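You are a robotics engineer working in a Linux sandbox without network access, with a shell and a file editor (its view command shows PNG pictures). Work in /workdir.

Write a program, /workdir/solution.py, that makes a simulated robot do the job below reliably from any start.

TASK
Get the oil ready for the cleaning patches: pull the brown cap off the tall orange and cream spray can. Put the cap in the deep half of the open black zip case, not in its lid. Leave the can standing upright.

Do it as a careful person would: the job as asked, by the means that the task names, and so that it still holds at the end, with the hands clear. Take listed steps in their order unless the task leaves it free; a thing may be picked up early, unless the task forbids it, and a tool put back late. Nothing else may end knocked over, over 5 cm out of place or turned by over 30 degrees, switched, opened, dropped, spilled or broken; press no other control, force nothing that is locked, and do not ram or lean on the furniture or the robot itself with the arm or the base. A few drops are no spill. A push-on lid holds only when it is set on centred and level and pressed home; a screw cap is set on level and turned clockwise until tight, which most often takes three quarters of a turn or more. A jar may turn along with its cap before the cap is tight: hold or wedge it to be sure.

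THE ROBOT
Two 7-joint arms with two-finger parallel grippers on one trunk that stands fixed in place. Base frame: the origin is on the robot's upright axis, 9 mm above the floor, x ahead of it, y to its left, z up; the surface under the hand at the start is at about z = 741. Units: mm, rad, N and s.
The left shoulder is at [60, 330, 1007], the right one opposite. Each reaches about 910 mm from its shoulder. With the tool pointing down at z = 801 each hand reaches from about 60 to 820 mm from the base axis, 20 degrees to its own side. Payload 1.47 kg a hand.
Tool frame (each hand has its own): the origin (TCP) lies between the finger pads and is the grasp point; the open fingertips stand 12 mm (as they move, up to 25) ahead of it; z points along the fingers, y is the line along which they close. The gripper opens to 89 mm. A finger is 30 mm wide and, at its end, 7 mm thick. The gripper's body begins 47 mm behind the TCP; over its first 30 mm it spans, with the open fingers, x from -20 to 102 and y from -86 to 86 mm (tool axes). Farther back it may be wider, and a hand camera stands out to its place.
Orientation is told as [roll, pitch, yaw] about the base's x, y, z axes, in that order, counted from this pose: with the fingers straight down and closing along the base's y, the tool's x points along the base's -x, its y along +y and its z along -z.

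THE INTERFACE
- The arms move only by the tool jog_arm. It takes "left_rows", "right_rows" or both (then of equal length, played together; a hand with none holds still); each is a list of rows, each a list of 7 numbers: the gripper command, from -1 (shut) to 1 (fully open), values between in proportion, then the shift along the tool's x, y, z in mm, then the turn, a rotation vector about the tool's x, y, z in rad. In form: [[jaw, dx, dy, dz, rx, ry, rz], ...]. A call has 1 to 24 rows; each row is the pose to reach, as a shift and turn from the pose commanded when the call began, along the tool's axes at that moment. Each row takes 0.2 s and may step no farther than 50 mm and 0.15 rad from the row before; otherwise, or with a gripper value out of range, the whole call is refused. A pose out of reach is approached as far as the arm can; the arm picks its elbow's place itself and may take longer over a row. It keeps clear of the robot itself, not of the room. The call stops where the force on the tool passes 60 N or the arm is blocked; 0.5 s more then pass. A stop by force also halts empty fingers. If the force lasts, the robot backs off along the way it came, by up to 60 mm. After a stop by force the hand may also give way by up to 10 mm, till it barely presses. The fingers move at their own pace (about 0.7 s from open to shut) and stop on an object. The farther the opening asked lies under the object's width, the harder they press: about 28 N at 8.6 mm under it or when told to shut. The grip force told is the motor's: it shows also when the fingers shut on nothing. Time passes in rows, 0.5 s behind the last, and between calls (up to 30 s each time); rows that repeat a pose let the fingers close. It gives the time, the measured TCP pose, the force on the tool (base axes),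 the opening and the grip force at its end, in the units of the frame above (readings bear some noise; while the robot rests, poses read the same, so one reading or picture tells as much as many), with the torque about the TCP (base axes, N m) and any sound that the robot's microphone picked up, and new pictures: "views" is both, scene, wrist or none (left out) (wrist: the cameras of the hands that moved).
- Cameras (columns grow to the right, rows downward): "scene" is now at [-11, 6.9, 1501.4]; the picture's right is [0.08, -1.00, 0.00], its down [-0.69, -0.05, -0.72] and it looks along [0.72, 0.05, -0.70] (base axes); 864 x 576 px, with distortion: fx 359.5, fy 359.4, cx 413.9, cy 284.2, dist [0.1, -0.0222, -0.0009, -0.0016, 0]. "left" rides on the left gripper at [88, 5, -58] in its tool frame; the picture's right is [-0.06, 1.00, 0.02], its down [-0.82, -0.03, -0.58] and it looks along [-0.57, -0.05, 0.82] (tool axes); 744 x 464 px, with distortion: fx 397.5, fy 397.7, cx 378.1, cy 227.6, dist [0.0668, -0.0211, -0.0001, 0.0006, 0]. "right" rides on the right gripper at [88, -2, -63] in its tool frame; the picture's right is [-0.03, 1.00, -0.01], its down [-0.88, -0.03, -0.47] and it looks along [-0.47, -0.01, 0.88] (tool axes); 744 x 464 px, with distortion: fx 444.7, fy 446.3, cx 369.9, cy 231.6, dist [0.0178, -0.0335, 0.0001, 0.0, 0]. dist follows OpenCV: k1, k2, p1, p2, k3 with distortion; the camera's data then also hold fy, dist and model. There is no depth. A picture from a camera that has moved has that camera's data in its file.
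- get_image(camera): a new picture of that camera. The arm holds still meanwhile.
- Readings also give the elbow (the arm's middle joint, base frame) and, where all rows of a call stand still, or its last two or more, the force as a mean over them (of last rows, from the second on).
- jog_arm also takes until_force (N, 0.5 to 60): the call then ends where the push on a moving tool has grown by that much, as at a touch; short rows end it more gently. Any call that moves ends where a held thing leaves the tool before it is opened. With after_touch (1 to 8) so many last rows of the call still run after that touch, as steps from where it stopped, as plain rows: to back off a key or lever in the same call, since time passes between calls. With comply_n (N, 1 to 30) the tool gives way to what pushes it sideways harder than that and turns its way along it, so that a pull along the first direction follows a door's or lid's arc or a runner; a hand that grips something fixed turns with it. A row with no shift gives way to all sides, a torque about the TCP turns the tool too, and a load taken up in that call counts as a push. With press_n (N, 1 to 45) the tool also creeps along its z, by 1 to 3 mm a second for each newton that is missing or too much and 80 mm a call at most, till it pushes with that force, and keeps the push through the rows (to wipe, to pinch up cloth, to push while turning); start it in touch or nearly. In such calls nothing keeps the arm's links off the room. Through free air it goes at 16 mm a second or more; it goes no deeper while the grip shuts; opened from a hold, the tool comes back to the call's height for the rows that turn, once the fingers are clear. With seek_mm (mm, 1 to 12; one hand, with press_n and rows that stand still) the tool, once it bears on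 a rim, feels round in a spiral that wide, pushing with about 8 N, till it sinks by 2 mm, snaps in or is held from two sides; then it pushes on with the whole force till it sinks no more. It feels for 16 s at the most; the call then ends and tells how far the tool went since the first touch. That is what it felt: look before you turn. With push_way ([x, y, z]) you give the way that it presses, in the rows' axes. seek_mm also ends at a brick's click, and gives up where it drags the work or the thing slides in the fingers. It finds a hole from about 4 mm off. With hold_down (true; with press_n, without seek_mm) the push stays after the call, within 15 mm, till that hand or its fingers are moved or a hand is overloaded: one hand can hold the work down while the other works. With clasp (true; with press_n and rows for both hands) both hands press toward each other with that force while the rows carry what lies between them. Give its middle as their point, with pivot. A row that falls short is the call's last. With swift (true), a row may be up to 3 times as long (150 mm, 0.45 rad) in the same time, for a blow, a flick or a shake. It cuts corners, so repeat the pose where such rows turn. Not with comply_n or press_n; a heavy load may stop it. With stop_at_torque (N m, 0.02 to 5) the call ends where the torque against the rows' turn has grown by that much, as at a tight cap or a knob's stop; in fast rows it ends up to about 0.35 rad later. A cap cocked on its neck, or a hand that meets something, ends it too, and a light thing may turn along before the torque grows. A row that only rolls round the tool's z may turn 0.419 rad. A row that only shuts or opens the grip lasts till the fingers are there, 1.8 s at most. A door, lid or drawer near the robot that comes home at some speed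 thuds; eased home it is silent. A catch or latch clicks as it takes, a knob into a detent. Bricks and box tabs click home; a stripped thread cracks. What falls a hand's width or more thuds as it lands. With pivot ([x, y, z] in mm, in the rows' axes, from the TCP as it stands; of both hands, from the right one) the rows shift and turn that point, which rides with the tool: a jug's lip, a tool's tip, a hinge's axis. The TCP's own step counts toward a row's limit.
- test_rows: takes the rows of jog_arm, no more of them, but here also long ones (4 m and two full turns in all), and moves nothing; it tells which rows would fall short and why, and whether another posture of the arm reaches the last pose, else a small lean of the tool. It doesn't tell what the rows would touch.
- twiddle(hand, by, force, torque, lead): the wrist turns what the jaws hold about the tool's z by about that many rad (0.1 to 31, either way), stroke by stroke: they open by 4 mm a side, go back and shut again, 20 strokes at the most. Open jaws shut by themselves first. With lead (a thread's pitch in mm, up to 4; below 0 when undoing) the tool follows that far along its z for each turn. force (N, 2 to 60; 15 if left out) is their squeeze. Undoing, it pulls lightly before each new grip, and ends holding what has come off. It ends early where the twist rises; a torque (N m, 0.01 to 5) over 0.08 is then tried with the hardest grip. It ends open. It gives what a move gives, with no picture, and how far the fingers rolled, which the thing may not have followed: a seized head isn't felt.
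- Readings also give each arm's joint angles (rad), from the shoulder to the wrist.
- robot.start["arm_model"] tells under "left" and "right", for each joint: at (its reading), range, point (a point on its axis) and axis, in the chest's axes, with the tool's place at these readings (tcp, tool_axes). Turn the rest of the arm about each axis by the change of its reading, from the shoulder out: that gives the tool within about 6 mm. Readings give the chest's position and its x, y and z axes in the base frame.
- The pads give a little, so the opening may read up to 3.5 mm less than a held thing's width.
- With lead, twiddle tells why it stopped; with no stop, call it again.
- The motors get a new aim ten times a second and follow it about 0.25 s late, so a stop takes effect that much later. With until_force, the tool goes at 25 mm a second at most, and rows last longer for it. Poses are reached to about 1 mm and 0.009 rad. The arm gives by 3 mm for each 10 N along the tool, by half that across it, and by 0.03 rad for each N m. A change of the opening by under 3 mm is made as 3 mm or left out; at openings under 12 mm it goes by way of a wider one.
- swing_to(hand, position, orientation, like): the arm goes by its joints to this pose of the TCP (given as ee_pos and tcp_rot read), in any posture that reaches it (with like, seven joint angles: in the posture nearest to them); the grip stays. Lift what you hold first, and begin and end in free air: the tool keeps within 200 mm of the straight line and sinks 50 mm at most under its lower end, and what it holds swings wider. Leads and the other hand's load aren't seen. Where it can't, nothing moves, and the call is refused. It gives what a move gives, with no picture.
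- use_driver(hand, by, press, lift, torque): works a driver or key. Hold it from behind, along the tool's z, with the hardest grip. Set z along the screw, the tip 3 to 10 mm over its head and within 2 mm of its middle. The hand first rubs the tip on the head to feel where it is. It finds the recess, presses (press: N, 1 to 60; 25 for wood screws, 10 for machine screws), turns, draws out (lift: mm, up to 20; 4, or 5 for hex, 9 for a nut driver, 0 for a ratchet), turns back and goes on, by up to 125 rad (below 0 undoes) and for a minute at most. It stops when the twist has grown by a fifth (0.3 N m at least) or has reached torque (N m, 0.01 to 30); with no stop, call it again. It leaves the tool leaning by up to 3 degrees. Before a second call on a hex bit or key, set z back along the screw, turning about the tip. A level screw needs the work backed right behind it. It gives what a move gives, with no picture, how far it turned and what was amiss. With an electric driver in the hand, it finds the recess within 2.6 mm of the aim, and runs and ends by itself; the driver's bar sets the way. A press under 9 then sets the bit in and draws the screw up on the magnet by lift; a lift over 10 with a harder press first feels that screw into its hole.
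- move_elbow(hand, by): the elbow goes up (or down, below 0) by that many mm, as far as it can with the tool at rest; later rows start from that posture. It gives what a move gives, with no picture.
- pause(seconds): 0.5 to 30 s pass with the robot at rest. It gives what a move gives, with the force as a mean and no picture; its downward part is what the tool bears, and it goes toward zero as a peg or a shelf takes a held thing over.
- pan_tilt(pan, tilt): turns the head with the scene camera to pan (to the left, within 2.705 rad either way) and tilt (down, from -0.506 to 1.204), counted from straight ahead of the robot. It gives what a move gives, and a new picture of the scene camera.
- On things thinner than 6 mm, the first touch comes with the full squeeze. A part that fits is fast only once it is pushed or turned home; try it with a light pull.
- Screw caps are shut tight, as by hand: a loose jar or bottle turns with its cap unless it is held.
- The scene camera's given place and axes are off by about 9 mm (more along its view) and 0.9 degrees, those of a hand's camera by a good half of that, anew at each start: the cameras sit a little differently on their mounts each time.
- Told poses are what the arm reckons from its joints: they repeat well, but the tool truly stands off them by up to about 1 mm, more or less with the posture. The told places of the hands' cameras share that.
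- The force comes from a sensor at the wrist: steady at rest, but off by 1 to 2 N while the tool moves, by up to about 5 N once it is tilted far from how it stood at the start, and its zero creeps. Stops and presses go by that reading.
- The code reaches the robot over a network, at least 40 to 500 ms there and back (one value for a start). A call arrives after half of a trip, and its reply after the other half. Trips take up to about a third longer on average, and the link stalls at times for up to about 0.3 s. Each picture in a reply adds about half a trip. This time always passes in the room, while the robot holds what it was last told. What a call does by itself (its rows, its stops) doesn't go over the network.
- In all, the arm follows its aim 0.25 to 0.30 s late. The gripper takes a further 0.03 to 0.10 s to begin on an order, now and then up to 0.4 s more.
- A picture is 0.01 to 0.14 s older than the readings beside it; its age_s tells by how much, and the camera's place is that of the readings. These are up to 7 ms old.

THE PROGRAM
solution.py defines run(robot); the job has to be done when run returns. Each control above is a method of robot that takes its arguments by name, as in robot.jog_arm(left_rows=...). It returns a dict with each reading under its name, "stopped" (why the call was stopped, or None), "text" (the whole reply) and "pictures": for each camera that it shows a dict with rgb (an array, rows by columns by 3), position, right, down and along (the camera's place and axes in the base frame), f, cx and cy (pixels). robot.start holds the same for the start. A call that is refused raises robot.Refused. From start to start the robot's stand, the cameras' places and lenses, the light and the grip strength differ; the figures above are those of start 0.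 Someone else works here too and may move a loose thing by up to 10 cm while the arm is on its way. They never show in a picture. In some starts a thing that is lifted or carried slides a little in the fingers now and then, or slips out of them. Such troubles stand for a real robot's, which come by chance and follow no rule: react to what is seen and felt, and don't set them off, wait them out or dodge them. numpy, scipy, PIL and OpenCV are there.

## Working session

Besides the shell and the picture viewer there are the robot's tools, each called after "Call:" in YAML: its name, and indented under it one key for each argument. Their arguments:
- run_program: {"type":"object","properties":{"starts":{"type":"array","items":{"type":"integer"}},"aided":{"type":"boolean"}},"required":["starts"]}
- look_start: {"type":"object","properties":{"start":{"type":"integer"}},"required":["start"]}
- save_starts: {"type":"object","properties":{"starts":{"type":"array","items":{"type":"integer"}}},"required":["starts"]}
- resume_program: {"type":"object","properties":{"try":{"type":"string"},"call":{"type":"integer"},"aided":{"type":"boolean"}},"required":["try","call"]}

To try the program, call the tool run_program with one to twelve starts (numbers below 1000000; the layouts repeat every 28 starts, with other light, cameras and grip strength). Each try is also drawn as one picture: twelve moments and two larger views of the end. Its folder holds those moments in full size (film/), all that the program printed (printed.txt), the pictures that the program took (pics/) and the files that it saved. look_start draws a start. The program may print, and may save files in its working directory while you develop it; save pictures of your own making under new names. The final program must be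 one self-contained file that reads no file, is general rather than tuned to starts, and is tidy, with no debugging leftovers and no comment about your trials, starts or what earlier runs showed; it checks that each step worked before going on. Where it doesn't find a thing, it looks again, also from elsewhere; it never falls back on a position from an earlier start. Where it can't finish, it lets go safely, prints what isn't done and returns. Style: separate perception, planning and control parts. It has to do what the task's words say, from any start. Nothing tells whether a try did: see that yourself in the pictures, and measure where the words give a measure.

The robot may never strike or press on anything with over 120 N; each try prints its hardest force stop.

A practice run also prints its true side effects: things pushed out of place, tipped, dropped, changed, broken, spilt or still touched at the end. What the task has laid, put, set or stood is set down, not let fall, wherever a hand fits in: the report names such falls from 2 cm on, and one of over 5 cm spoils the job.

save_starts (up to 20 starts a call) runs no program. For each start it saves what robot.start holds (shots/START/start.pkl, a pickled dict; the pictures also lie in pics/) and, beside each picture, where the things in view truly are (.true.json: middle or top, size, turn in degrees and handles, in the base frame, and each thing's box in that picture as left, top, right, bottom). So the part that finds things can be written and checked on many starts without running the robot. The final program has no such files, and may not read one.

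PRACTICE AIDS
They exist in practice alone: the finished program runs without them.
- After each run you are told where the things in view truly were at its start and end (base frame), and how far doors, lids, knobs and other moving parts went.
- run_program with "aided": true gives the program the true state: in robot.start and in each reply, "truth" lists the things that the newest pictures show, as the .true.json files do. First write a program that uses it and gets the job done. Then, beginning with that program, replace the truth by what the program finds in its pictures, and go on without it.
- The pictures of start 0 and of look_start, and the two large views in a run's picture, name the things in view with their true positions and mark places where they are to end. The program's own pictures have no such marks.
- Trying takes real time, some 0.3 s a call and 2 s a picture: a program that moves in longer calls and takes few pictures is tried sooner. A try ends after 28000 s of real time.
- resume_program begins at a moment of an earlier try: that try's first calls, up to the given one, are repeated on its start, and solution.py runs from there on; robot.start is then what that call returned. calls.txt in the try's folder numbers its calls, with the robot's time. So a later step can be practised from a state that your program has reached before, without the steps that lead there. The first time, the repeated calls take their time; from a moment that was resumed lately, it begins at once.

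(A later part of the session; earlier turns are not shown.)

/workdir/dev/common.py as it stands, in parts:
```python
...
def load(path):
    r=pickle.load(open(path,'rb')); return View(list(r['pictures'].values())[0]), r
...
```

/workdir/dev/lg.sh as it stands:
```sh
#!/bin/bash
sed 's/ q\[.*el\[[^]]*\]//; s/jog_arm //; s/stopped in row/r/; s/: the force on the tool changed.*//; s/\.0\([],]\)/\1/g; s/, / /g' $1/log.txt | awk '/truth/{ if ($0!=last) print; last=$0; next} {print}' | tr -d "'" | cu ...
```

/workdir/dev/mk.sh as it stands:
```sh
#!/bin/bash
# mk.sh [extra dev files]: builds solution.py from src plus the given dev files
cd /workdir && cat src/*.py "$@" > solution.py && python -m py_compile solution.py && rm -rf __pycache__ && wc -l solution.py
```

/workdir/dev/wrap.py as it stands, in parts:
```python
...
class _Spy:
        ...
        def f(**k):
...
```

Call:
run_program:
  starts: [92,94,84,87,91,36]
  aided: true

```text
start 92: the program ran to its end; ended at 151 s after 104 calls; force stops 0; side effects: none; picture: runs/017_start92/film.png
truly, at the start (base frame, mm): gun oil can middle [930.0, -255.0, 821.0], turned -94.0 degrees; cleaning kit case top [347.0, 140.0, 751.0], turned -84.0 degrees; air rifle middle [500.0, 217.0, 785.0], turned -55.0 degrees; rifle trigger middle [530.0, 141.0, 780.0], turned to -0.0 degrees (shut 0.0, open 10.0); safety catch middle [600.0, 138.0, 811.0], slid to -4.0 (shut -4.0, open 4.0); lid middle [391.0, 112.0, 764.0], turned -176.0 degrees; small oil bottle middle [387.0, 148.0, 764.0], turned -176.0 degrees; scope zoom ring middle [631.0, 195.0, 830.0], turned to 0.0 degrees (shut 0.0, open 90.0); patch tin lid middle [327.0, 121.0, 774.0], turned -86.0 degrees; cleaning kit case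 middle [348.0, 136.0, 770.0], turned -84.0 degrees; instruction card middle [439.0, 248.0, 777.0], its own corners [[380.0, 295.0, 748.0], [445.0, 174.0, 747.0], [497.0, 202.0, 807.0], [432.0, 323.0, 807.0]], 79% lying open; eyepiece ring middle [674.0, 134.0, 835.0], turned to -0.0 degrees (shut -90.0, open 90.0); patch tin middle [327.0, 121.0, 763.0], turned -86.0 degrees; elevation dial middle [612.0, 274.0, 838.0], turned to -0.0 degrees (shut -90.0, open 90.0); kit case lid middle [366.0, -17.0, 767.0], turned to 189.6 degrees (shut 0.0, open 200.0); muzzle guide middle [329.0, 181.0, 763.0], turned -76.0 degrees
truly, at the end (base frame, mm): gun oil can middle [929.0, -256.0, 821.0], turned -94.0 degrees; cleaning kit case top [349.0, 140.0, 751.0], turned -84.0 degrees; scope objective lens middle [487.0, 397.0, 814.0], turned to 48.0 degrees (shut 0.0, open 96.0); pull-through cable middle [478.0, 342.0, 821.0]; instruction card middle [439.0, 248.0, 777.0], its own corners [[380.0, 295.0, 748.0], [446.0, 174.0, 747.0], [497.0, 202.0, 807.0], [432.0, 323.0, 807.0]], 79% lying open; elevation dial middle [612.0, 274.0, 838.0], turned to -0.0 degrees (shut -90.0, open 90.0); kit case zip middle [295.0, 218.0, 785.0], slid to 0.0 (shut 0.0, open 92.0); pull-through grip middle [281.0, 622.0, 718.0], turned -144.0 degrees; cleaning patch middle [565.0, -534.0, 743.0], its own corners [[549.0, -502.0, 745.0], [563.0, -571.0, 743.0], [581.0, -568.0, 743.0], [567.0, -498.0, 744.0]], 100% lying open; cleaning patch middle [597.0, -536.0, 743.0], its own corners [[588.0, -500.0, 743.0], [588.0, -571.0, 743.0], [606.0, -572.0, 743.0], [606.0, -501.0, 745.0]], 100% lying open; stock wax tin lid middle [541.0, -644.0, 766.0], turned -86.0 degrees; muzzle guide middle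 [331.0, 181.0, 763.0], turned -76.0 degrees
truly, parts that move: rifle trigger turns from 0 (shut) to 10 (open) degrees: -0 at the start, -0 to -0 on the way, -0 at the end; safety catch slides from -4 (shut) to 4 (open) mm: -4 at the start, -4 to -4 on the way, -4 at the end; scope zoom ring turns from 0 (shut) to 90 (open) degrees: 0 at the start, 0 to 0 on the way, 0 at the end; eyepiece ring turns from -90 (shut) to 90 (open) degrees: -0 at the start, -0 to -0 on the way, -0 at the end; elevation dial turns from -90 (shut) to 90 (open) degrees: -0 at the start, -0 to -0 on the way, -0 at the end; kit case lid turns from 0 (shut) to 200 (open) degrees: 189.6 at the start, 189.4 to 189.6 on the way, 189.6 at the end; scope objective lens turns from 0 (shut) to 96 (open) degrees: 48 at the start, 48 to 48 on the way, 48 at the end; windage dial turns from -90 (shut) to 90 (open) degrees: 0 at the start, 0 to 0 on the way, 0 at the end
Done: the cap is in the deep half of the case and the can stands upright in its place.

start 94: the program ran to its end; ended at 154 s after 112 calls; force stops 0; side effects: none; picture: runs/017_start94/film.png
truly, at the start (base frame, mm): gun oil can middle [896.0, -185.0, 831.0], turned -96.0 degrees; cleaning kit case top [330.0, 233.0, 761.0], turned -86.0 degrees; air rifle middle [486.0, 304.0, 795.0], turned -57.0 degrees; rifle trigger middle [512.0, 227.0, 791.0], turned to -0.0 degrees (shut 0.0, open 10.0); safety catch middle [582.0, 221.0, 822.0], slid to -4.0 (shut -4.0, open 4.0); lid middle [372.0, 204.0, 774.0], turned -178.0 degrees; small oil bottle middle [370.0, 240.0, 774.0], turned -178.0 degrees; patch tin lid middle [309.0, 215.0, 784.0], turned -88.0 degrees; scope zoom ring middle [616.0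, 277.0, 841.0], turned to 0.0 degrees (shut 0.0, open 90.0); cleaning kit case middle [330.0, 229.0, 781.0], turned -86.0 degrees; kit case lid middle [342.0, 76.0, 777.0], turned to 189.6 degrees (shut 0.0, open 200.0); instruction card middle [425.0, 338.0, 788.0], its own corners [[369.0, 387.0, 758.0], [429.0, 263.0, 758.0], [482.0, 289.0, 818.0], [422.0, 413.0, 817.0]], 79% lying open; patch tin middle [309.0, 215.0, 773.0], turned -88.0 degrees; eyepiece ring middle [656.0, 214.0, 845.0], turned to -0.0 degrees (shut -90.0, open 90.0); muzzle guide middle [313.0, 275.0, 773.0], turned -78.0 degrees; elevation dial middle [599.0, 357.0, 848.0], turned to -0.0 degrees (shut -90.0, open 90.0)
truly, at the end (base frame, mm): gun oil can middle [898.0, -186.0, 831.0], turned -89.0 degrees; cleaning kit case top [330.0, 233.0, 761.0], turned -86.0 degrees; pull-through cable middle [468.0, 430.0, 832.0]; scope objective lens middle [480.0, 485.0, 824.0], turned to 48.0 degrees (shut 0.0, open 96.0); instruction card middle [425.0, 338.0, 788.0], its own corners [[369.0, 387.0, 758.0], [429.0, 263.0, 758.0], [482.0, 289.0, 818.0], [422.0, 413.0, 817.0]], 79% lying open; elevation dial middle [599.0, 357.0, 848.0], turned to -0.0 degrees (shut -90.0, open 90.0); kit case zip middle [279.0, 313.0, 796.0], slid to 0.0 (shut 0.0, open 92.0); cleaning patch middle [520.0, -449.0, 754.0], its own corners [[506.0, -416.0, 755.0], [517.0, -486.0, 753.0], [535.0, -483.0, 753.0], [523.0, -413.0, 754.0]], 100% lying open; stock wax tin lid middle [509.0, -570.0, 776.0], turned -130.0 degrees; muzzle guide middle [314.0, 274.0, 774.0], turned -78.0 degrees; gun oil can cap middle [309.0, 221.0, 811.0], turned -102.0 degrees; cleaning patch middle [552.0, -452.0, 754.0], its own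 corners [[545.0, -416.0, 754.0], [541.0, -487.0, 753.0], [559.0, -488.0, 753.0], [563.0, -417.0, 755.0]], 100% lying open; small oil bottle middle [370.0, 240.0, 775.0], turned -177.0 degrees; scope zoom ring middle [616.0, 277.0, 841.0], turned to 0.0 degrees (shut 0.0, open 90.0); stock wax tin middle [509.0, -570.0, 765.0], turned -130.0 degrees; air rifle middle [486.0, 304.0, 795.0], turned -57.0 degrees
truly, parts that move: rifle trigger turns from 0 (shut) to 10 (open) degrees: -0 at the start, -0 to -0 on the way, -0 at the end; safety catch slides from -4 (shut) to 4 (open) mm: -4 at the start, -4 to -4 on the way, -4 at the end; scope zoom ring turns from 0 (shut) to 90 (open) degrees: 0 at the start, 0 to 0 on the way, 0 at the end; kit case lid turns from 0 (shut) to 200 (open) degrees: 189.6 at the start, 189.4 to 189.6 on the way, 189.6 at the end; eyepiece ring turns from -90 (shut) to 90 (open) degrees: -0 at the start, -0 to -0 on the way, -0 at the end; elevation dial turns from -90 (shut) to 90 (open) degrees: -0 at the start, -0 to -0 on the way, -0 at the end; scope objective lens turns from 0 (shut) to 96 (open) degrees: 48 at the start, 48 to 48 on the way, 48 at the end; windage dial turns from -90 (shut) to 90 (open) degrees: 0 at the start, 0 to 0 on the way, 0 at the end
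The can has slipped by 31 mm in the fingers; gripping it anew.
Done: the cap is in the deep half of the case and the can stands upright in its place.

start 84: the program ran to its end; ended at 152 s after 101 calls; force stops 0; side effects: none; picture: runs/017_start84/film.png
truly, at the start (base frame, mm): gun oil can middle [901.0, -243.0, 819.0], turned -102.0 degrees; cleaning kit case top [379.0, 230.0, 749.0], turned -92.0 degrees; kit case lid middle [376.0, 72.0, 765.0], turned to 189.6 degrees (shut 0.0, open 200.0); patch tin lid middle [357.0, 213.0, 772.0], turned -94.0 degrees; lid middle [418.0, 196.0, 762.0], turned 176.0 degrees; patch tin middle [357.0, 213.0, 761.0], turned -94.0 degrees; cleaning kit case middle [379.0, 225.0, 769.0], turned -92.0 degrees; small oil bottle middle [420.0, 232.0, 762.0], turned 176.0 degrees; muzzle guide middle [367.0, 272.0, 761.0], turned -84.0 degrees; rifle trigger middle [560.0, 205.0, 779.0], turned to -0.0 degrees (shut 0.0, open 10.0); air rifle middle [541.0, 284.0, 783.0], turned -63.0 degrees; safety catch middle [629.0, 192.0, 809.0], slid to -4.0 (shut -4.0, open 4.0); instruction card middle [485.0, 324.0, 775.0], its own corners [[433.0, 379.0, 746.0], [481.0, 249.0, 745.0], [536.0, 270.0, 805.0], [489.0, 399.0, 805.0]], 79% lying open; cleaning patch middle [500.0, -469.0, 742.0], its own corners [[489.0, -434.0, 743.0], [494.0, -505.0, 741.0], [512.0, -504.0, 741.0], [507.0, -433.0, 742.0]], 100% lying open; scope zoom ring middle [668.0, 244.0, 828.0], turned to 0.0 degrees (shut 0.0, open 90.0); gun cleaning mat middle [588.0, 179.0, 742.0], its own corners [[302.0, 686.0, 728.0], [600.0, -405.0, 743.0], [966.0, -285.0, 743.0], [574.0, 652.0, 725.0]], 100% lying open
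truly, at the end (base frame, mm): gun oil can middle [900.0, -242.0, 819.0], turned -102.0 degrees; cleaning kit case top [379.0, 230.0, 749.0], turned -92.0 degrees; pull-through cable middle [536.0, 411.0, 819.0]; scope objective lens middle [553.0, 465.0, 812.0], turned to 48.0 degrees (shut 0.0, open 96.0); kit case zip middle [335.0, 315.0, 784.0], slid to -0.0 (shut 0.0, open 92.0); instruction card middle [485.0, 324.0, 775.0], its own corners [[433.0, 379.0, 746.0], [481.0, 249.0, 745.0], [536.0, 269.0, 805.0], [489.0, 399.0, 805.0]], 79% lying open; cleaning patch middle [500.0, -469.0, 742.0], its own corners [[489.0, -434.0, 743.0], [494.0, -505.0, 741.0], [512.0, -504.0, 741.0], [507.0, -433.0, 742.0]], 100% lying open; gun oil can cap middle [359.0, 220.0, 799.0], turned -102.0 degrees; muzzle guide middle [366.0, 273.0, 761.0], turned -84.0 degrees; cleaning patch middle [532.0, -475.0, 742.0], its own corners [[528.0, -438.0, 742.0], [518.0, -509.0, 741.0], [535.0, -511.0, 741.0], [546.0, -441.0, 743.0]], 100% lying open; elevation dial middle [660.0, 325.0, 836.0], turned to -0.0 degrees (shut -90.0, open 90.0); small oil bottle middle [419.0, 233.0, 762.0], turned 176.0 degrees; cleaning patch middle [563.0, -481.0, 742.0], its own corners [[550.0, -446.0, 741.0], [559.0, -517.0, 742.0], [577.0, -514.0, 743.0], [567.0, -444.0, 741.0]], 100% lying open; stock wax tin lid middle [539.0, -591.0, 764.0], turned -86.0 degrees; cleaning kit case middle [379.0, 225.0, 769.0], turned -92.0 degrees; patch tin lid middle [356.0, 214.0, 772.0], turned -94.0 degrees
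truly, parts that move: kit case lid turns from 0 (shut) to 200 (open) degrees: 189.6 at the start, 189.6 to 189.6 on the way, 189.6 at the end; rifle trigger turns from 0 (shut) to 10 (open) degrees: -0 at the start, -0 to -0 on the way, -0 at the end; safety catch slides from -4 (shut) to 4 (open) mm: -4 at the start, -4 to -4 on the way, -4 at the end; scope zoom ring turns from 0 (shut) to 90 (open) degrees: 0 at the start, 0 to 0 on the way, 0 at the end; scope objective lens turns from 0 (shut) to 96 (open) degrees: 48 at the start, 48 to 48 on the way, 48 at the end; elevation dial turns from -90 (shut) to 90 (open) degrees: -0 at the start, -0 to -0 on the way, -0 at the end; windage dial turns from -90 (shut) to 90 (open) degrees: 0 at the start, 0 to 0 on the way, 0 at the end; kit case zip slides from 0 (shut) to 92 (open) mm: -0 at the start, -0 to -0 on the way, -0 at the end
Done: the cap is in the deep half of the case and the can stands upright in its place.

start 87: the program ran to its end; ended at 166 s after 99 calls; force stops 0; side effects: none; picture: runs/017_start87/film.png
truly, at the start (base frame, mm): gun oil can middle [933.0, -218.0, 819.0], turned -104.0 degrees; cleaning kit case top [431.0, 275.0, 749.0], turned -94.0 degrees; patch tin lid middle [407.0, 260.0, 771.0], turned -96.0 degrees; kit case lid middle [421.0, 118.0, 765.0], turned to 189.6 degrees (shut 0.0, open 200.0); lid middle [469.0, 240.0, 761.0], turned 174.0 degrees; cleaning kit case middle [430.0, 271.0, 768.0], turned -94.0 degrees; patch tin middle [407.0, 260.0, 761.0], turned -96.0 degrees; small oil bottle middle [471.0, 276.0, 762.0], turned 174.0 degrees; muzzle guide middle [420.0, 318.0, 761.0], turned -86.0 degrees; kit case zip middle [391.0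, 362.0, 783.0], slid to -0.0 (shut 0.0, open 92.0); rifle trigger middle [610.0, 243.0, 778.0], turned to -0.0 degrees (shut 0.0, open 10.0); air rifle middle [595.0, 323.0, 782.0], turned -65.0 degrees; instruction card middle [540.0, 365.0, 775.0], its own corners [[490.0, 422.0, 745.0], [533.0, 291.0, 745.0], [589.0, 309.0, 805.0], [547.0, 440.0, 805.0]], 78% lying open; safety catch middle [679.0, 228.0, 809.0], slid to -4.0 (shut -4.0, open 4.0); cleaning patch middle [523.0, -428.0, 741.0], its own corners [[514.0, -392.0, 743.0], [515.0, -464.0, 741.0], [533.0, -463.0, 741.0], [531.0, -392.0, 741.0]], 100% lying open; gun cleaning mat middle [637.0, 216.0, 741.0], its own corners [[372.0, 735.0, 728.0], [625.0, -368.0, 743.0], [996.0, -263.0, 743.0], [642.0, 689.0, 725.0]], 100% lying open
truly, at the end (base frame, mm): gun oil can middle [933.0, -218.0, 819.0], turned -105.0 degrees; cleaning kit case top [432.0, 275.0, 749.0], turned -95.0 degrees; kit case zip middle [393.0, 362.0, 783.0], slid to 0.0 (shut 0.0, open 92.0); pull-through cable middle [595.0, 450.0, 819.0]; scope objective lens middle [614.0, 503.0, 812.0], turned to 48.0 degrees (shut 0.0, open 96.0); gun oil can cap middle [410.0, 266.0, 799.0], turned -112.0 degrees; instruction card middle [540.0, 365.0, 775.0], its own corners [[490.0, 422.0, 745.0], [533.0, 291.0, 745.0], [589.0, 309.0, 805.0], [547.0, 440.0, 805.0]], 79% lying open; muzzle guide middle [422.0, 318.0, 761.0], turned -87.0 degrees; cleaning patch middle [523.0, -428.0, 741.0], its own corners [[514.0, -392.0, 743.0], [515.0, -464.0, 741.0], [533.0, -463.0, 741.0], [531.0, -392.0, 741.0]], 100% lying open; patch tin lid middle [409.0, 260.0, 771.0], turned -97.0 degrees; cleaning kit case middle [432.0, 270.0, 768.0], turned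 -95.0 degrees; small oil bottle middle [473.0, 276.0, 762.0], turned 175.0 degrees; stock wax tin lid middle [509.0, -581.0, 763.0], turned -88.0 degrees; cleaning patch middle [554.0, -435.0, 741.0], its own corners [[552.0, -398.0, 741.0], [539.0, -468.0, 741.0], [556.0, -472.0, 741.0], [570.0, -402.0, 742.0]], 100% lying open; patch tin middle [409.0, 260.0, 761.0], turned -97.0 degrees; stock wax tin middle [509.0, -581.0, 752.0], turned -88.0 degrees
truly, parts that move: kit case lid turns from 0 (shut) to 200 (open) degrees: 189.6 at the start, 189.4 to 189.6 on the way, 189.6 at the end; kit case zip slides from 0 (shut) to 92 (open) mm: -0 at the start, -0 to -0 on the way, 0 at the end; rifle trigger turns from 0 (shut) to 10 (open) degrees: -0 at the start, -0 to -0 on the way, -0 at the end; safety catch slides from -4 (shut) to 4 (open) mm: -4 at the start, -4 to -4 on the way, -4 at the end; scope objective lens turns from 0 (shut) to 96 (open) degrees: 48 at the start, 48 to 48 on the way, 48 at the end; elevation dial turns from -90 (shut) to 90 (open) degrees: -0 at the start, -0 to -0 on the way, -0 at the end; gun oil can button slides from 0 (shut) to 3 (open) mm: -0 at the start, -0 to -0 on the way, -0 at the end
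Done: the cap is in the deep half of the case and the can stands upright in its place.

start 91: the program ran to its end; ended at 179 s after 99 calls; force stops 0; side effects: none; picture: runs/017_start91/film.png
truly, at the start (base frame, mm): gun oil can middle [896.0, -152.0, 824.0], turned -97.0 degrees; cleaning kit case top [334.0, 273.0, 754.0], turned -87.0 degrees; kit case lid middle [345.0, 115.0, 770.0], turned to 189.6 degrees (shut 0.0, open 200.0); patch tin lid middle [313.0, 254.0, 776.0], turned -89.0 degrees; lid middle [376.0, 242.0, 767.0], turned -179.0 degrees; patch tin middle [313.0, 254.0, 766.0], turned -89.0 degrees; cleaning kit case middle [334.0, 268.0, 773.0], turned -87.0 degrees; small oil bottle middle [374.0, 279.0, 767.0], turned -179.0 degrees; rifle trigger middle [516.0, 264.0, 783.0], turned to -0.0 degrees (shut 0.0, open 10.0); air rifle middle [491.0, 341.0, 787.0], turned -58.0 degrees; safety catch middle [586.0, 258.0, 814.0], slid to -4.0 (shut -4.0, open 4.0); muzzle guide middle [318.0, 314.0, 766.0], turned -79.0 degrees; kit case zip middle [284.0, 353.0, 788.0], slid to -0.0 (shut 0.0, open 92.0); gun cleaning mat middle [546.0, 240.0, 746.0], its own corners [[216.0, 721.0, 733.0], [610.0, -340.0, 748.0], [964.0, -188.0, 748.0], [490.0, 710.0, 730.0]], 100% lying open; instruction card middle [431.0, 376.0, 780.0], its own corners [[374.0, 426.0, 750.0], [434.0, 301.0, 750.0], [487.0, 326.0, 810.0], [428.0, 451.0, 810.0]], 79% lying open; eyepiece ring middle [660.0, 249.0, 837.0], turned to -0.0 degrees (shut -90.0, open 90.0)
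truly, at the end (base frame, mm): gun oil can middle [896.0, -150.0, 824.0], turned -97.0 degrees; cleaning kit case top [334.0, 273.0, 754.0], turned -87.0 degrees; pull-through cable middle [475.0, 468.0, 824.0]; scope objective lens middle [487.0, 522.0, 817.0], turned to 48.0 degrees (shut 0.0, open 96.0); instruction card middle [431.0, 376.0, 780.0], its own corners [[374.0, 426.0, 750.0], [434.0, 301.0, 750.0], [487.0, 326.0, 810.0], [428.0, 451.0, 810.0]], 79% lying open; elevation dial middle [605.0, 393.0, 841.0], turned to -0.0 degrees (shut -90.0, open 90.0); kit case zip middle [284.0, 353.0, 788.0], slid to 0.0 (shut 0.0, open 92.0); gun oil can cap middle [315.0, 263.0, 804.0], turned -109.0 degrees; windage dial middle [592.0, 381.0, 798.0], turned to 0.0 degrees (shut -90.0, open 90.0); muzzle guide middle [318.0, 314.0, 766.0], turned -79.0 degrees; cleaning patch middle [517.0, -412.0, 746.0], its own corners [[503.0, -379.0, 748.0], [514.0, -449.0, 746.0], [531.0, -446.0, 746.0], [521.0, -376.0, 746.0]], 100% lying open; small oil bottle middle [375.0, 279.0, 767.0], turned -179.0 degrees; scope zoom ring middle [620.0, 313.0, 833.0], turned to 0.0 degrees (shut 0.0, open 90.0); air rifle middle [491.0, 341.0, 787.0], turned -58.0 degrees; cleaning patch middle [549.0, -415.0, 746.0], its own corners [[542.0, -379.0, 746.0], [538.0, -450.0, 746.0], [556.0, -452.0, 746.0], [560.0, -381.0, 747.0]], 100% lying open; cleaning kit case middle [335.0, 268.0, 773.0], turned -87.0 degrees
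truly, parts that move: kit case lid turns from 0 (shut) to 200 (open) degrees: 189.6 at the start, 189.6 to 189.6 on the way, 189.6 at the end; rifle trigger turns from 0 (shut) to 10 (open) degrees: -0 at the start, -0 to -0 on the way, -0 at the end; safety catch slides from -4 (shut) to 4 (open) mm: -4 at the start, -4 to -4 on the way, -4 at the end; kit case zip slides from 0 (shut) to 92 (open) mm: -0 at the start, -0 to -0 on the way, 0 at the end; eyepiece ring turns from -90 (shut) to 90 (open) degrees: -0 at the start, -0 to -0 on the way, -0 at the end; scope objective lens turns from 0 (shut) to 96 (open) degrees: 48 at the start, 48 to 48 on the way, 48 at the end; elevation dial turns from -90 (shut) to 90 (open) degrees: -0 at the start, -0 to -0 on the way, -0 at the end; windage dial turns from -90 (shut) to 90 (open) degrees: 0 at the start, 0 to 0 on the way, 0 at the end
Done: the cap is in the deep half of the case and the can stands upright in its place.

start 36: the program ran to its end; ended at 134 s after 102 calls; force stops 0; side effects: none; picture: runs/017_start36/film.png
truly, at the start (base frame, mm): gun oil can middle [930.0, -255.0, 821.0], turned -94.0 degrees; cleaning kit case top [347.0, 140.0, 751.0], turned -84.0 degrees; air rifle middle [500.0, 217.0, 785.0], turned -55.0 degrees; rifle trigger middle [530.0, 141.0, 780.0], turned to -0.0 degrees (shut 0.0, open 10.0); safety catch middle [600.0, 138.0, 811.0], slid to -4.0 (shut -4.0, open 4.0); lid middle [391.0, 112.0, 764.0], turned -176.0 degrees; small oil bottle middle [387.0, 148.0, 764.0], turned -176.0 degrees; scope zoom ring middle [631.0, 195.0, 830.0], turned to 0.0 degrees (shut 0.0, open 90.0); patch tin lid middle [327.0, 121.0, 774.0], turned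 -86.0 degrees; instruction card middle [439.0, 248.0, 777.0], its own corners [[380.0, 295.0, 748.0], [445.0, 174.0, 747.0], [497.0, 202.0, 807.0], [432.0, 323.0, 807.0]], 79% lying open; cleaning kit case middle [348.0, 136.0, 770.0], turned -84.0 degrees; elevation dial middle [612.0, 274.0, 838.0], turned to -0.0 degrees (shut -90.0, open 90.0); eyepiece ring middle [674.0, 134.0, 835.0], turned to -0.0 degrees (shut -90.0, open 90.0); muzzle guide middle [329.0, 181.0, 763.0], turned -76.0 degrees; kit case lid middle [366.0, -17.0, 767.0], turned to 189.6 degrees (shut 0.0, open 200.0); windage dial middle [599.0, 262.0, 795.0], turned to 0.0 degrees (shut -90.0, open 90.0)
truly, at the end (base frame, mm): gun oil can middle [930.0, -255.0, 821.0], turned -94.0 degrees; cleaning kit case top [348.0, 140.0, 751.0], turned -84.0 degrees; scope objective lens middle [487.0, 397.0, 814.0], turned to 48.0 degrees (shut 0.0, open 96.0); pull-through cable middle [478.0, 342.0, 821.0]; instruction card middle [439.0, 248.0, 777.0], its own corners [[380.0, 295.0, 748.0], [446.0, 174.0, 747.0], [497.0, 202.0, 807.0], [432.0, 323.0, 807.0]], 79% lying open; elevation dial middle [612.0, 274.0, 838.0], turned to -0.0 degrees (shut -90.0, open 90.0); kit case zip middle [294.0, 218.0, 785.0], slid to 0.0 (shut 0.0, open 92.0); pull-through grip middle [281.0, 622.0, 718.0], turned -144.0 degrees; cleaning patch middle [565.0, -534.0, 743.0], its own corners [[549.0, -502.0, 745.0], [563.0, -571.0, 743.0], [581.0, -568.0, 743.0], [567.0, -498.0, 744.0]], 100% lying open; cleaning patch middle [597.0, -536.0, 743.0], its own corners [[588.0, -500.0, 743.0], [588.0, -571.0, 743.0], [606.0, -572.0, 743.0], [606.0, -501.0, 745.0]], 100% lying open; stock wax tin lid middle [541.0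, -644.0, 766.0], turned -86.0 degrees; muzzle guide middle [330.0, 181.0, 763.0], turned -76.0 degrees
truly, parts that move: rifle trigger turns from 0 (shut) to 10 (open) degrees: -0 at the start, -0 to -0 on the way, -0 at the end; safety catch slides from -4 (shut) to 4 (open) mm: -4 at the start, -4 to -4 on the way, -4 at the end; scope zoom ring turns from 0 (shut) to 90 (open) degrees: 0 at the start, 0 to 0 on the way, 0 at the end; elevation dial turns from -90 (shut) to 90 (open) degrees: -0 at the start, -0 to -0 on the way, -0 at the end; eyepiece ring turns from -90 (shut) to 90 (open) degrees: -0 at the start, -0 to -0 on the way, -0 at the end; kit case lid turns from 0 (shut) to 200 (open) degrees: 189.6 at the start, 189.5 to 189.6 on the way, 189.6 at the end; windage dial turns from -90 (shut) to 90 (open) degrees: 0 at the start, 0 to 0 on the way, 0 at the end; scope objective lens turns from 0 (shut) to 96 (open) degrees: 48 at the start, 48 to 48 on the way, 48 at the end
Done: the cap is in the deep half of the case and the can stands upright in its place.
```

```bash
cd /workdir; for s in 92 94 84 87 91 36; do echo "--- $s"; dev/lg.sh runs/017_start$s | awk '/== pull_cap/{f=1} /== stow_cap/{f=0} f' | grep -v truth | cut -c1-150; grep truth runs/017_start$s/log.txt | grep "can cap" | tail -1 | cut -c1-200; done
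```

```text
--- 92
== pull_cap
50 L t76.7 [428.8 -160.1 987] [-0 0 -2.04] F[0 0.3 0] gap 88.8 0.1 
51 get_image  left
     > camera_error ([ 0.6 -4.5  1.2] 0.88) 0.2s
     > confirm_cap Cyl([ 426.3 -162.7  877. ],[  0   0 100]) 0.1s
52 L t81.0 [426 -162.7 909.5] [-0 0 -2.05] F[-0.5 0.3 0] gap 88.8 0.1 
53 L t82.5 [426.4 -163.5 910] [0 0 -2.05] F[1 -0.1 2.3] gap 52.0 27.8 
54 L t84.0 [425.9 -162.8 912.4] [0 0 -2.05] F[2.1 -1.5 -7.9] gap 52.0 27.9 
55 L t85.5 [426.3 -162.9 925.7] [0 0 -2.05] F[-0.1 0.2 0.1] gap 52.0 28.5 HEARD pop 
56 L t87.2 [426.1 -162.8 978.6] [0 0 -2.05] F[-0.1 0.3 -0.2] gap 52.0 28.0 
        truth [('oil can', [508.0, -202.0, 857.0], 0), ('tin lid', [328.0, 121.0, 774.0], 0), ('can cap', [328.0, 129.0, 801.0], 0)]
--- 94
== pull_cap
60 L t82.4 [424.3 -158.1 997.6] [0 -0 -2.02] F[-0.1 0 -0.2] gap 88.8 0.0 
61 get_image  left
     > confirm_cap Cyl([ 425.3 -159.1  886.9],[  0   0 100]) 0.1s
62 L t87.2 [424.6 -160.1 918.1] [-0 -0 -2.02] F[0 -0.2 -0.1] gap 88.8 0.0 
63 L t89.2 [424.6 -160.4 917.8] [-0 0 -2.02] F[-0.3 0.3 0] gap 51.5 27.3 
64 L t90.8 [424.9 -160.6 926.4] [-0 0 -2.02] F[-0.2 -0.1 -0.9] gap 51.5 27.7 HEARD pop 
65 L t92.3 [424.6 -160.4 934.3] [-0 0 -2.02] F[-0.2 0.1 0] gap 51.5 27.9 
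66 L t93.9 [425 -159.4 988.2] [-0 0 -2.02] F[-0.1 0 -0.3] gap 51.5 27.9 
        truth [('oil can', [898.0, -186.0, 831.0], 0), ('can cap', [309.0, 221.0, 811.0], 0)]
--- 84
== pull_cap
49 L t74.4 [415.9 -155.5 983.5] [0 0 -1.98] F[0 0.1 0.6] gap 88.8 0.2 
50 get_image  left
     > confirm_cap None 0.1s
51 L t75.7 [415.5 -156.2 959.8] [-0 -0 -2] F[-0.5 -0.3 0.5] gap 88.8 0.0 
52 get_image  left
     > confirm_cap Cyl([ 418.1 -153.4  873. ],[  0   0 100]) 0.1s
53 L t79.0 [417.4 -153.2 903.7] [0 0 -1.99] F[-0.4 -0.3 0.5] gap 88.8 0.1 
54 L t81.1 [417.8 -153.2 904] [0 0 -1.99] F[0.3 -0.5 0.4] gap 51.9 19.7 
55 L t82.7 [417.7 -153.2 911.7] [0 0 -1.99] F[-0.3 0 -0.1] gap 51.9 19.9 HEARD pop 
56 L t84.2 [417.7 -152.6 919.6] [0 0 -1.99] F[-0.4 0 -0.1] gap 51.9 19.8 
57 L t85.9 [417.5 -153.8 975.5] [-0 -0 -1.99] F[-0.4 0 -0.3] gap 51.9 20.4 
        truth [('oil can', [900.0, -242.0, 819.0], 0), ('can cap', [359.0, 220.0, 799.0], 0), ('tin lid', [356.0, 214.0, 772.0], 0)]
--- 87
== pull_cap
48 L t82.7 [441.5 -151.4 983.3] [0 0 -2.06] F[0.5 -0.4 0.4] gap 88.8 0.0 
49 get_image  left
     > camera_error ([-1.2  2.6  9.1] 0.89) 0.2s
     > confirm_cap Cyl([ 441.2 -149.9  873.1],[  0   0 100]) 0.1s
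50 L t87.5 [441.3 -150.1 905.1] [0 0 -2.06] F[0.4 0.3 -0.1] gap 88.8 0.1 
51 L t89.2 [441.1 -150.1 905.3] [0 0 -2.06] F[0.3 0.4 0.1] gap 52.5 27.7 
52 L t90.8 [440.5 -149.6 908.6] [-0 0 -2.06] F[-0.2 -0.4 -10] gap 52.5 27.5 
53 L t92.7 [440.9 -150.4 921.1] [0 0 -2.06] F[0.5 0.2 -0.5] gap 52.5 26.9 HEARD pop 
54 L t94.5 [440.9 -149.1 974.3] [-0 0 -2.06] F[-0.1 -0.3 -0.3] gap 52.5 27.7 
        truth [('oil can', [933.0, -218.0, 819.0], 0), ('can cap', [410.0, 266.0, 799.0], 0), ('tin lid', [409.0, 260.0, 771.0], 0)]
--- 91
== pull_cap
49 L t90.2 [432.3 -151.7 991] [0 -0 -2.03] F[0.7 -0.3 0.2] gap 88.8 0.1 
50 get_image  left
     > camera_error ([ 4.1  1.2 -2.7] 1.00) 0.2s
     > confirm_cap Cyl([ 428.5 -153.1  877.5],[  0   0 100]) 0.1s
51 L t95.3 [428.3 -152.9 908.9] [0 -0 -2.03] F[0.4 -0.6 0.4] gap 88.8 0.0 
52 L t97.7 [428.1 -153.3 909.7] [0 0 -2.03] F[2.9 -1.3 0] gap 52.5 19.8 
53 L t99.4 [428 -152.7 916.8] [0 0 -2.03] F[0.6 -0.4 -0.4] gap 52.5 19.6 HEARD pop 
54 L t101.2 [428.1 -153 925.3] [0 -0 -2.03] F[0.6 -0.3 -0.3] gap 52.1 20.3 
55 L t103.2 [428.1 -152.7 980] [0 0.01 -2.03] F[0.4 0 -0.3] gap 52.1 20.0 
        truth [('oil can', [896.0, -150.0, 824.0], 0), ('can cap', [315.0, 263.0, 804.0], 0)]
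--- 36
== pull_cap
50 L t67.2 [399.9 -168.4 991.1] [-0 0 -1.97] F[0.3 0 -0.2] gap 89.0 0.1 
51 get_image  left
     > confirm_cap Cyl([ 399.5 -169.3  877.3],[  0   0 100]) 0.1s
52 L t71.3 [399.5 -169.3 910.5] [-0 0 -1.96] F[0.2 0 0] gap 89.0 0.1 
53 L t73.2 [399.7 -169.2 910.5] [0 -0 -1.96] F[0.7 -0.5 -0.3] gap 51.8 27.8 
54 L t74.7 [400.2 -171.3 924.4] [0.01 -0.01 -1.96] F[-0.2 -0.5 1.1] gap 51.8 28.0 HEARD pop 
55 L t76.3 [398.8 -168.6 973.3] [-0.01 0.01 -1.96] F[0.4 -0.1 -0.3] gap 51.8 28.1 
        truth [('oil can', [486.0, -206.0, 857.0], 1), ('can cap', [331.0, 127.0, 801.0], 0), ('tin lid', [327.0, 121.0, 774.0], 0)]
```

View /workdir/runs/017_start92/film.png

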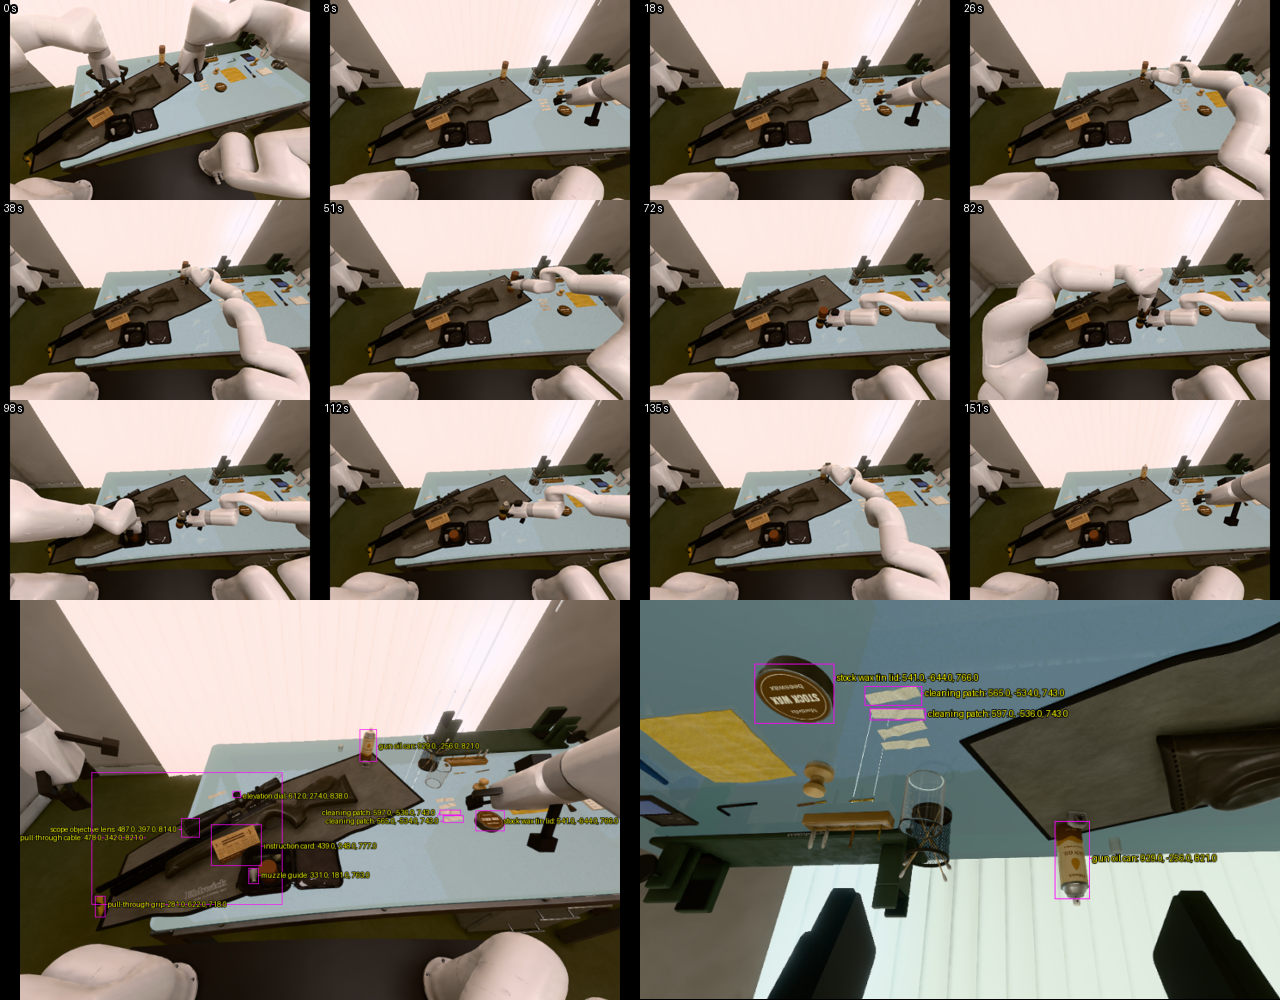

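```bash
cd /workdir && dev/lg.sh runs/017_start91 | awk '/== stow_cap/{f=1} /== take_can/{f=0} f' | cut -c1-170; cat > /tmp/v.py <<'E'
import pickle,glob,numpy as np,cv2
from PIL import Image
ims=[]
for run in ('017_start91','017_start87'):
    fs=sorted(glob.glob(f'/workdir/runs/{run}/p*.pkl'))
    L=[(f,pickle.load(open(f,'rb'))) for f in fs[1:]]
    L=[(f,r) for f,r in L if 'left' in r['pictures']]
    print([f[-7:] for f,r in L])
    ims.append(np.hstack([L[0][1]['pictures']['left']['rgb'],L[-1][1]['pictures']['left']['rgb']]))
    for t in L[-1][1].get('truth',[]):
        if any(k in t['name'] for k in ('case','cap','tin')): print({k:v for k,v in t.items() if k not in('box',)})
Image.fromarray(np.vstack(ims).astype(np.uint8)).save('/tmp/v.png')
E
python /tmp/v.py
```

```text
== stow_cap
56 L t107.8 [296.9 255.9 906.6] [0 0 -3.14] F[0.5 -0.6 -0.4] gap 52.1 19.8 
        truth [(oil can [429 -156 820] 1) (can cap [296 256 897] 1) (tin lid [313 254 776] 0)]
57 get_image  left
     > find_tin [311.1 255.7 778.5] 0.1s
58 L t110.0 [316.1 262 850.5] [0 0 -3.14] F[1 -0.3 0.2] gap 52.1 19.6 
        truth [(oil can [429 -156 820] 1) (can cap [315 262 841] 1) (tin lid [313 254 776] 0)]
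59 L t113.4 [316.1 262.6 822.7] [0 0 3.13] F[0.4 -0.6 0.3] gap 52.1 19.4 
        truth [(oil can [429 -156 820] 1) (can cap [315 262 813] 1) (tin lid [313 254 776] 0)]
60 L t116.6 [316.5 262.7 813.5] [0 0 3.13] F[0.8 -0.3 0.5] gap 52.1 20.2 STOP r 11 (left hand)
        truth [(oil can [429 -156 820] 1) (can cap [316 262 804] 1) (tin lid [313 254 776] 0)]
61 L t118.2 [315.7 262.7 813.5] [0 0 3.13] F[0.5 -0.4 -0.1] gap 64.5 0.1 
        truth [(oil can [429 -156 820] 1) (can cap [315 263 804] 0) (tin lid [313 254 776] 0)]
62 L t120.1 [316.6 262.4 910.7] [-0 -0 -3.14] F[0.2 -0.5 -0.3] gap 64.5 0.1 
63 get_image  left
     > confirm_cap Cyl([315.1 263.4 781.7],[  0   0 100]) 0.1s
['007.pkl', '050.pkl', '057.pkl', '063.pkl']
{'name': 'cleaning kit case', 'top': [334.0, 273.0, 754.0], 'size': [120.0, 114.0], 'yaw': -87.0}
{'name': 'gun oil can cap', 'centre': [315.0, 263.0, 804.0], 'size': [53.0, 53.0, 46.0], 'yaw': -109.0, 'tilt': 0, 'foot_top_z': [781.0, 827.0]}
{'name': 'patch tin lid', 'centre': [313.0, 254.0, 776.0], 'size': [75.0, 75.0, 9.0], 'yaw': -89.0, 'tilt': 0, 'foot_top_z': [772.0, 781.0]}
{'name': 'cleaning kit case', 'centre': [335.0, 268.0, 773.0], 'size': [165.0, 150.0, 47.0], 'yaw': -87.0, 'tilt': 0, 'foot_top_z': [750.0, 797.0]}
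{'name': 'patch tin', 'centre': [313.0, 254.0, 766.0], 'size': [68.0, 68.0, 24.0], 'yaw': -89.0, 'tilt': 0, 'foot_top_z': [754.0, 778.0]}
{'name': 'kit case zip', 'centre': [284.0, 353.0, 788.0], 'handles': [[284.0, 356.0, 780.0]], 'moves': 'slides', 'axis': [1.0, 0.05, 0.0], 'now': 0.0, 'shut_open': [0.0, 92.0]}
{'name': 'kit case lid', 'centre': [345.0, 115.0, 770.0], 'handles': [[349.0, 42.0, 761.0]], 'moves': 'turns', 'axis': [1.0, 0.05, 0.06], 'pivot': [339.0, 192.0, 795.0], 'now': 189.6, 'shut_open': [0.0, 200.0]}
['007.pkl', '049.pkl', '056.pkl', '063.pkl']
{'name': 'cleaning kit case', 'top': [432.0, 275.0, 749.0], 'size': [120.0, 114.0], 'yaw': -95.0}
{'name': 'gun oil can cap', 'centre': [410.0, 266.0, 799.0], 'size': [53.0, 53.0, 46.0], 'yaw': -112.0, 'tilt': 0, 'foot_top_z': [776.0, 822.0]}
{'name': 'patch tin lid', 'centre': [409.0, 260.0, 771.0], 'size': [75.0, 75.0, 9.0], 'yaw': -97.0, 'tilt': 0, 'foot_top_z': [767.0, 776.0]}
{'name': 'cleaning kit case', 'centre': [432.0, 270.0, 768.0], 'size': [165.0, 150.0, 47.0], 'yaw': -95.0, 'tilt': 0, 'foot_top_z': [745.0, 792.0]}
{'name': 'patch tin', 'centre': [409.0, 260.0, 761.0], 'size': [68.0, 68.0, 24.0], 'yaw': -97.0, 'tilt': 0, 'foot_top_z': [749.0, 773.0]}
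{'name': 'kit case zip', 'centre': [393.0, 362.0, 783.0], 'handles': [[393.0, 364.0, 775.0]], 'moves': 'slides', 'axis': [1.0, -0.08, 0.0], 'now': 0.0, 'shut_open': [0.0, 92.0]}
{'name': 'kit case lid', 'centre': [421.0, 117.0, 765.0], 'handles': [[415.0, 44.0, 756.0]], 'moves': 'turns', 'axis': [1.0, -0.08, 0.06], 'pivot': [425.0, 194.0, 790.0], 'now': 189.6, 'shut_open': [0.0, 200.0]}
```

View /tmp/v.png

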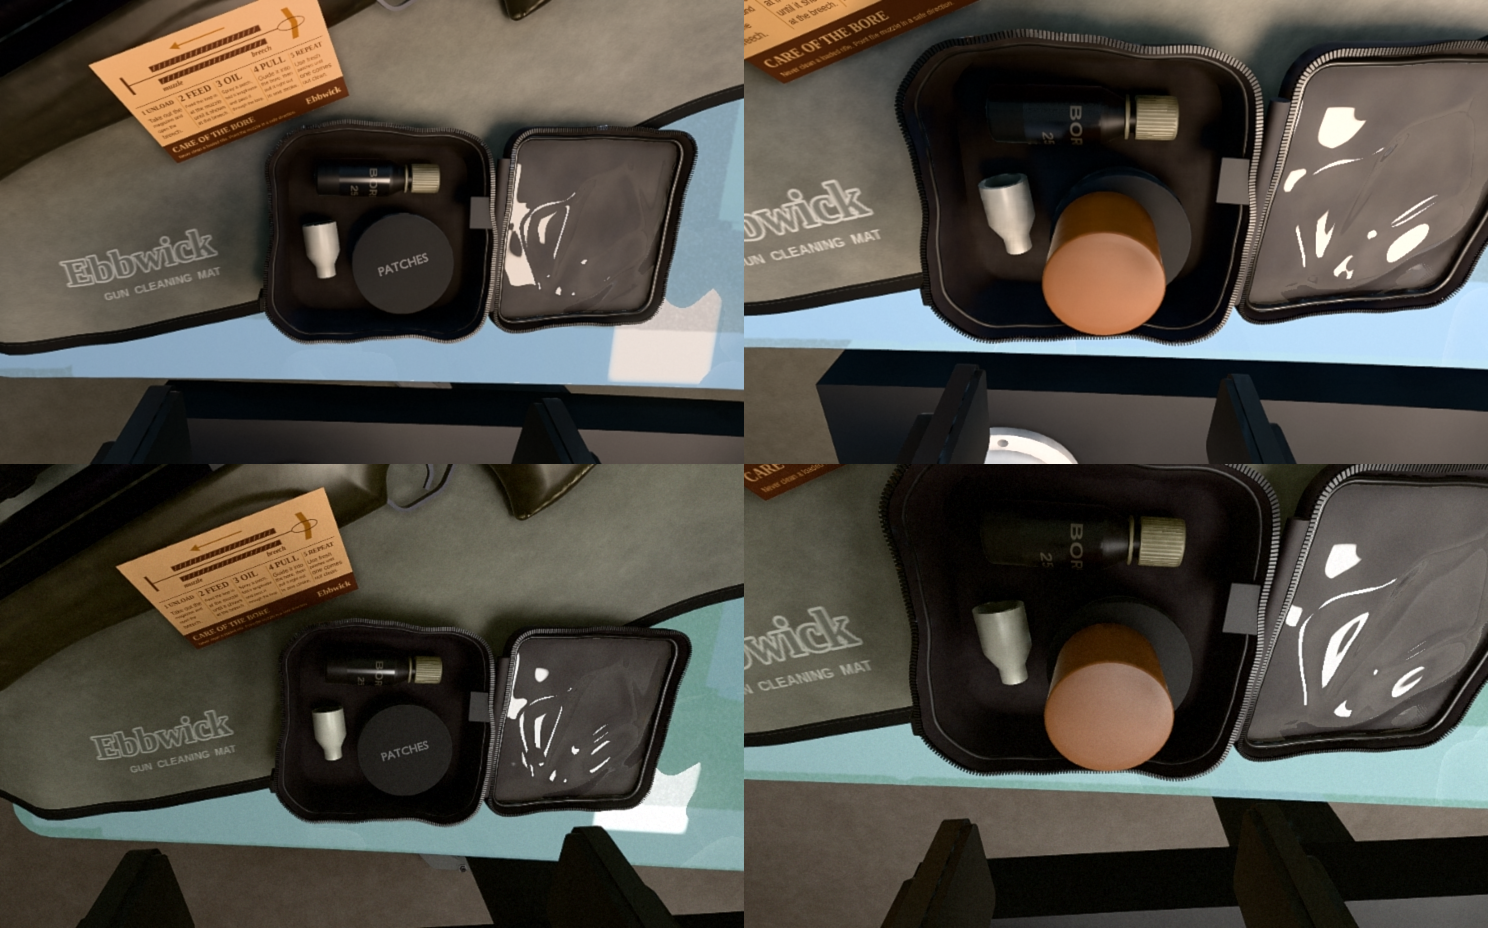

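View /workdir/start0/pics/000_scene.png

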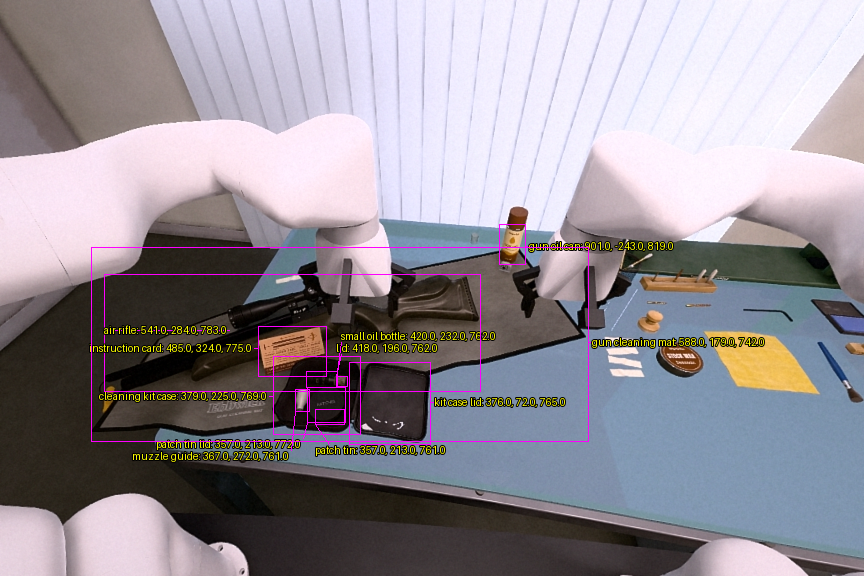

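```bash
cd /workdir && tail -c 60 src/b_perc.py | od -c | tail -4; printf '\n' >> src/b_perc.py; dev/mk.sh; python -m pyflakes solution.py 2>&1 | head; python -m pycodestyle --max-line-length=110 solution.py 2>&1 | head; awk 'length>110' solution.py | wc -l; grep -n -i -E "truth|pickle|open\(|start [0-9]|trial run|debug|todo" solution.py; python - <<'E'
import ast,re
src=open('/workdir/solution.py').read()
t=ast.parse(src)
names=set()
for n in ast.walk(t):
    if isinstance(n,(ast.FunctionDef,ast.ClassDef)): names.add(n.name)
for n in t.body:
    if isinstance(n,ast.Assign):
        for x in ast.walk(n.targets[0]):
            if isinstance(x,ast.Name): names.add(x.id)
    if isinstance(n,(ast.Import,ast.ImportFrom)):
        for a in n.names: names.add(a.asname or a.name)
print('unused:',[n for n in names if len(re.findall(r'\b'+n+r'\b',src))<2])
L=src.split('\n')
for i,l in enumerate(L):
    if re.match(r'(def |class |@data|# ----|# ====)',l) and i>2 and L[i-1]=='' and L[i-2]!='' and not L[i-2].startswith('#'): print('blank',i+1,l[:50])
E
```

```text
0000020   a   x   (   )       -       n   p   .   m   e   d   i   a   n
0000040   (   c   h   a   n   g   e   )       >       0   .   0   8    
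0000060   e   l   s   e       N   o   n   e  \n  \n  \n
0000074
1187 solution.py
python3.13: No module named pyflakes
python3.13: No module named pycodestyle
0
unused: ['run']
blank 423 # ---- A hand camera's true place, from the open f
```

```bash
cd /workdir && python - <<'E'
import glob
fs=sorted(glob.glob('src/*.py'))
for f in fs:
    s=open(f).read().rstrip('\n')+('\n' if f==fs[-1] else '\n\n\n')
    open(f,'w').write(s)
E
dev/mk.sh; python - <<'E'
s=open('/workdir/solution.py').read()
print('triple blanks:', s.count('\n\n\n\n'), 'dev wrapper' in s)
E
md5sum solution.py; cp solution.py /tmp/solution_v1.py
```

```text
1187 solution.py
triple blanks: 0 False
2c92a93efd6b8c78d78c9de82cd4a021  solution.py
```

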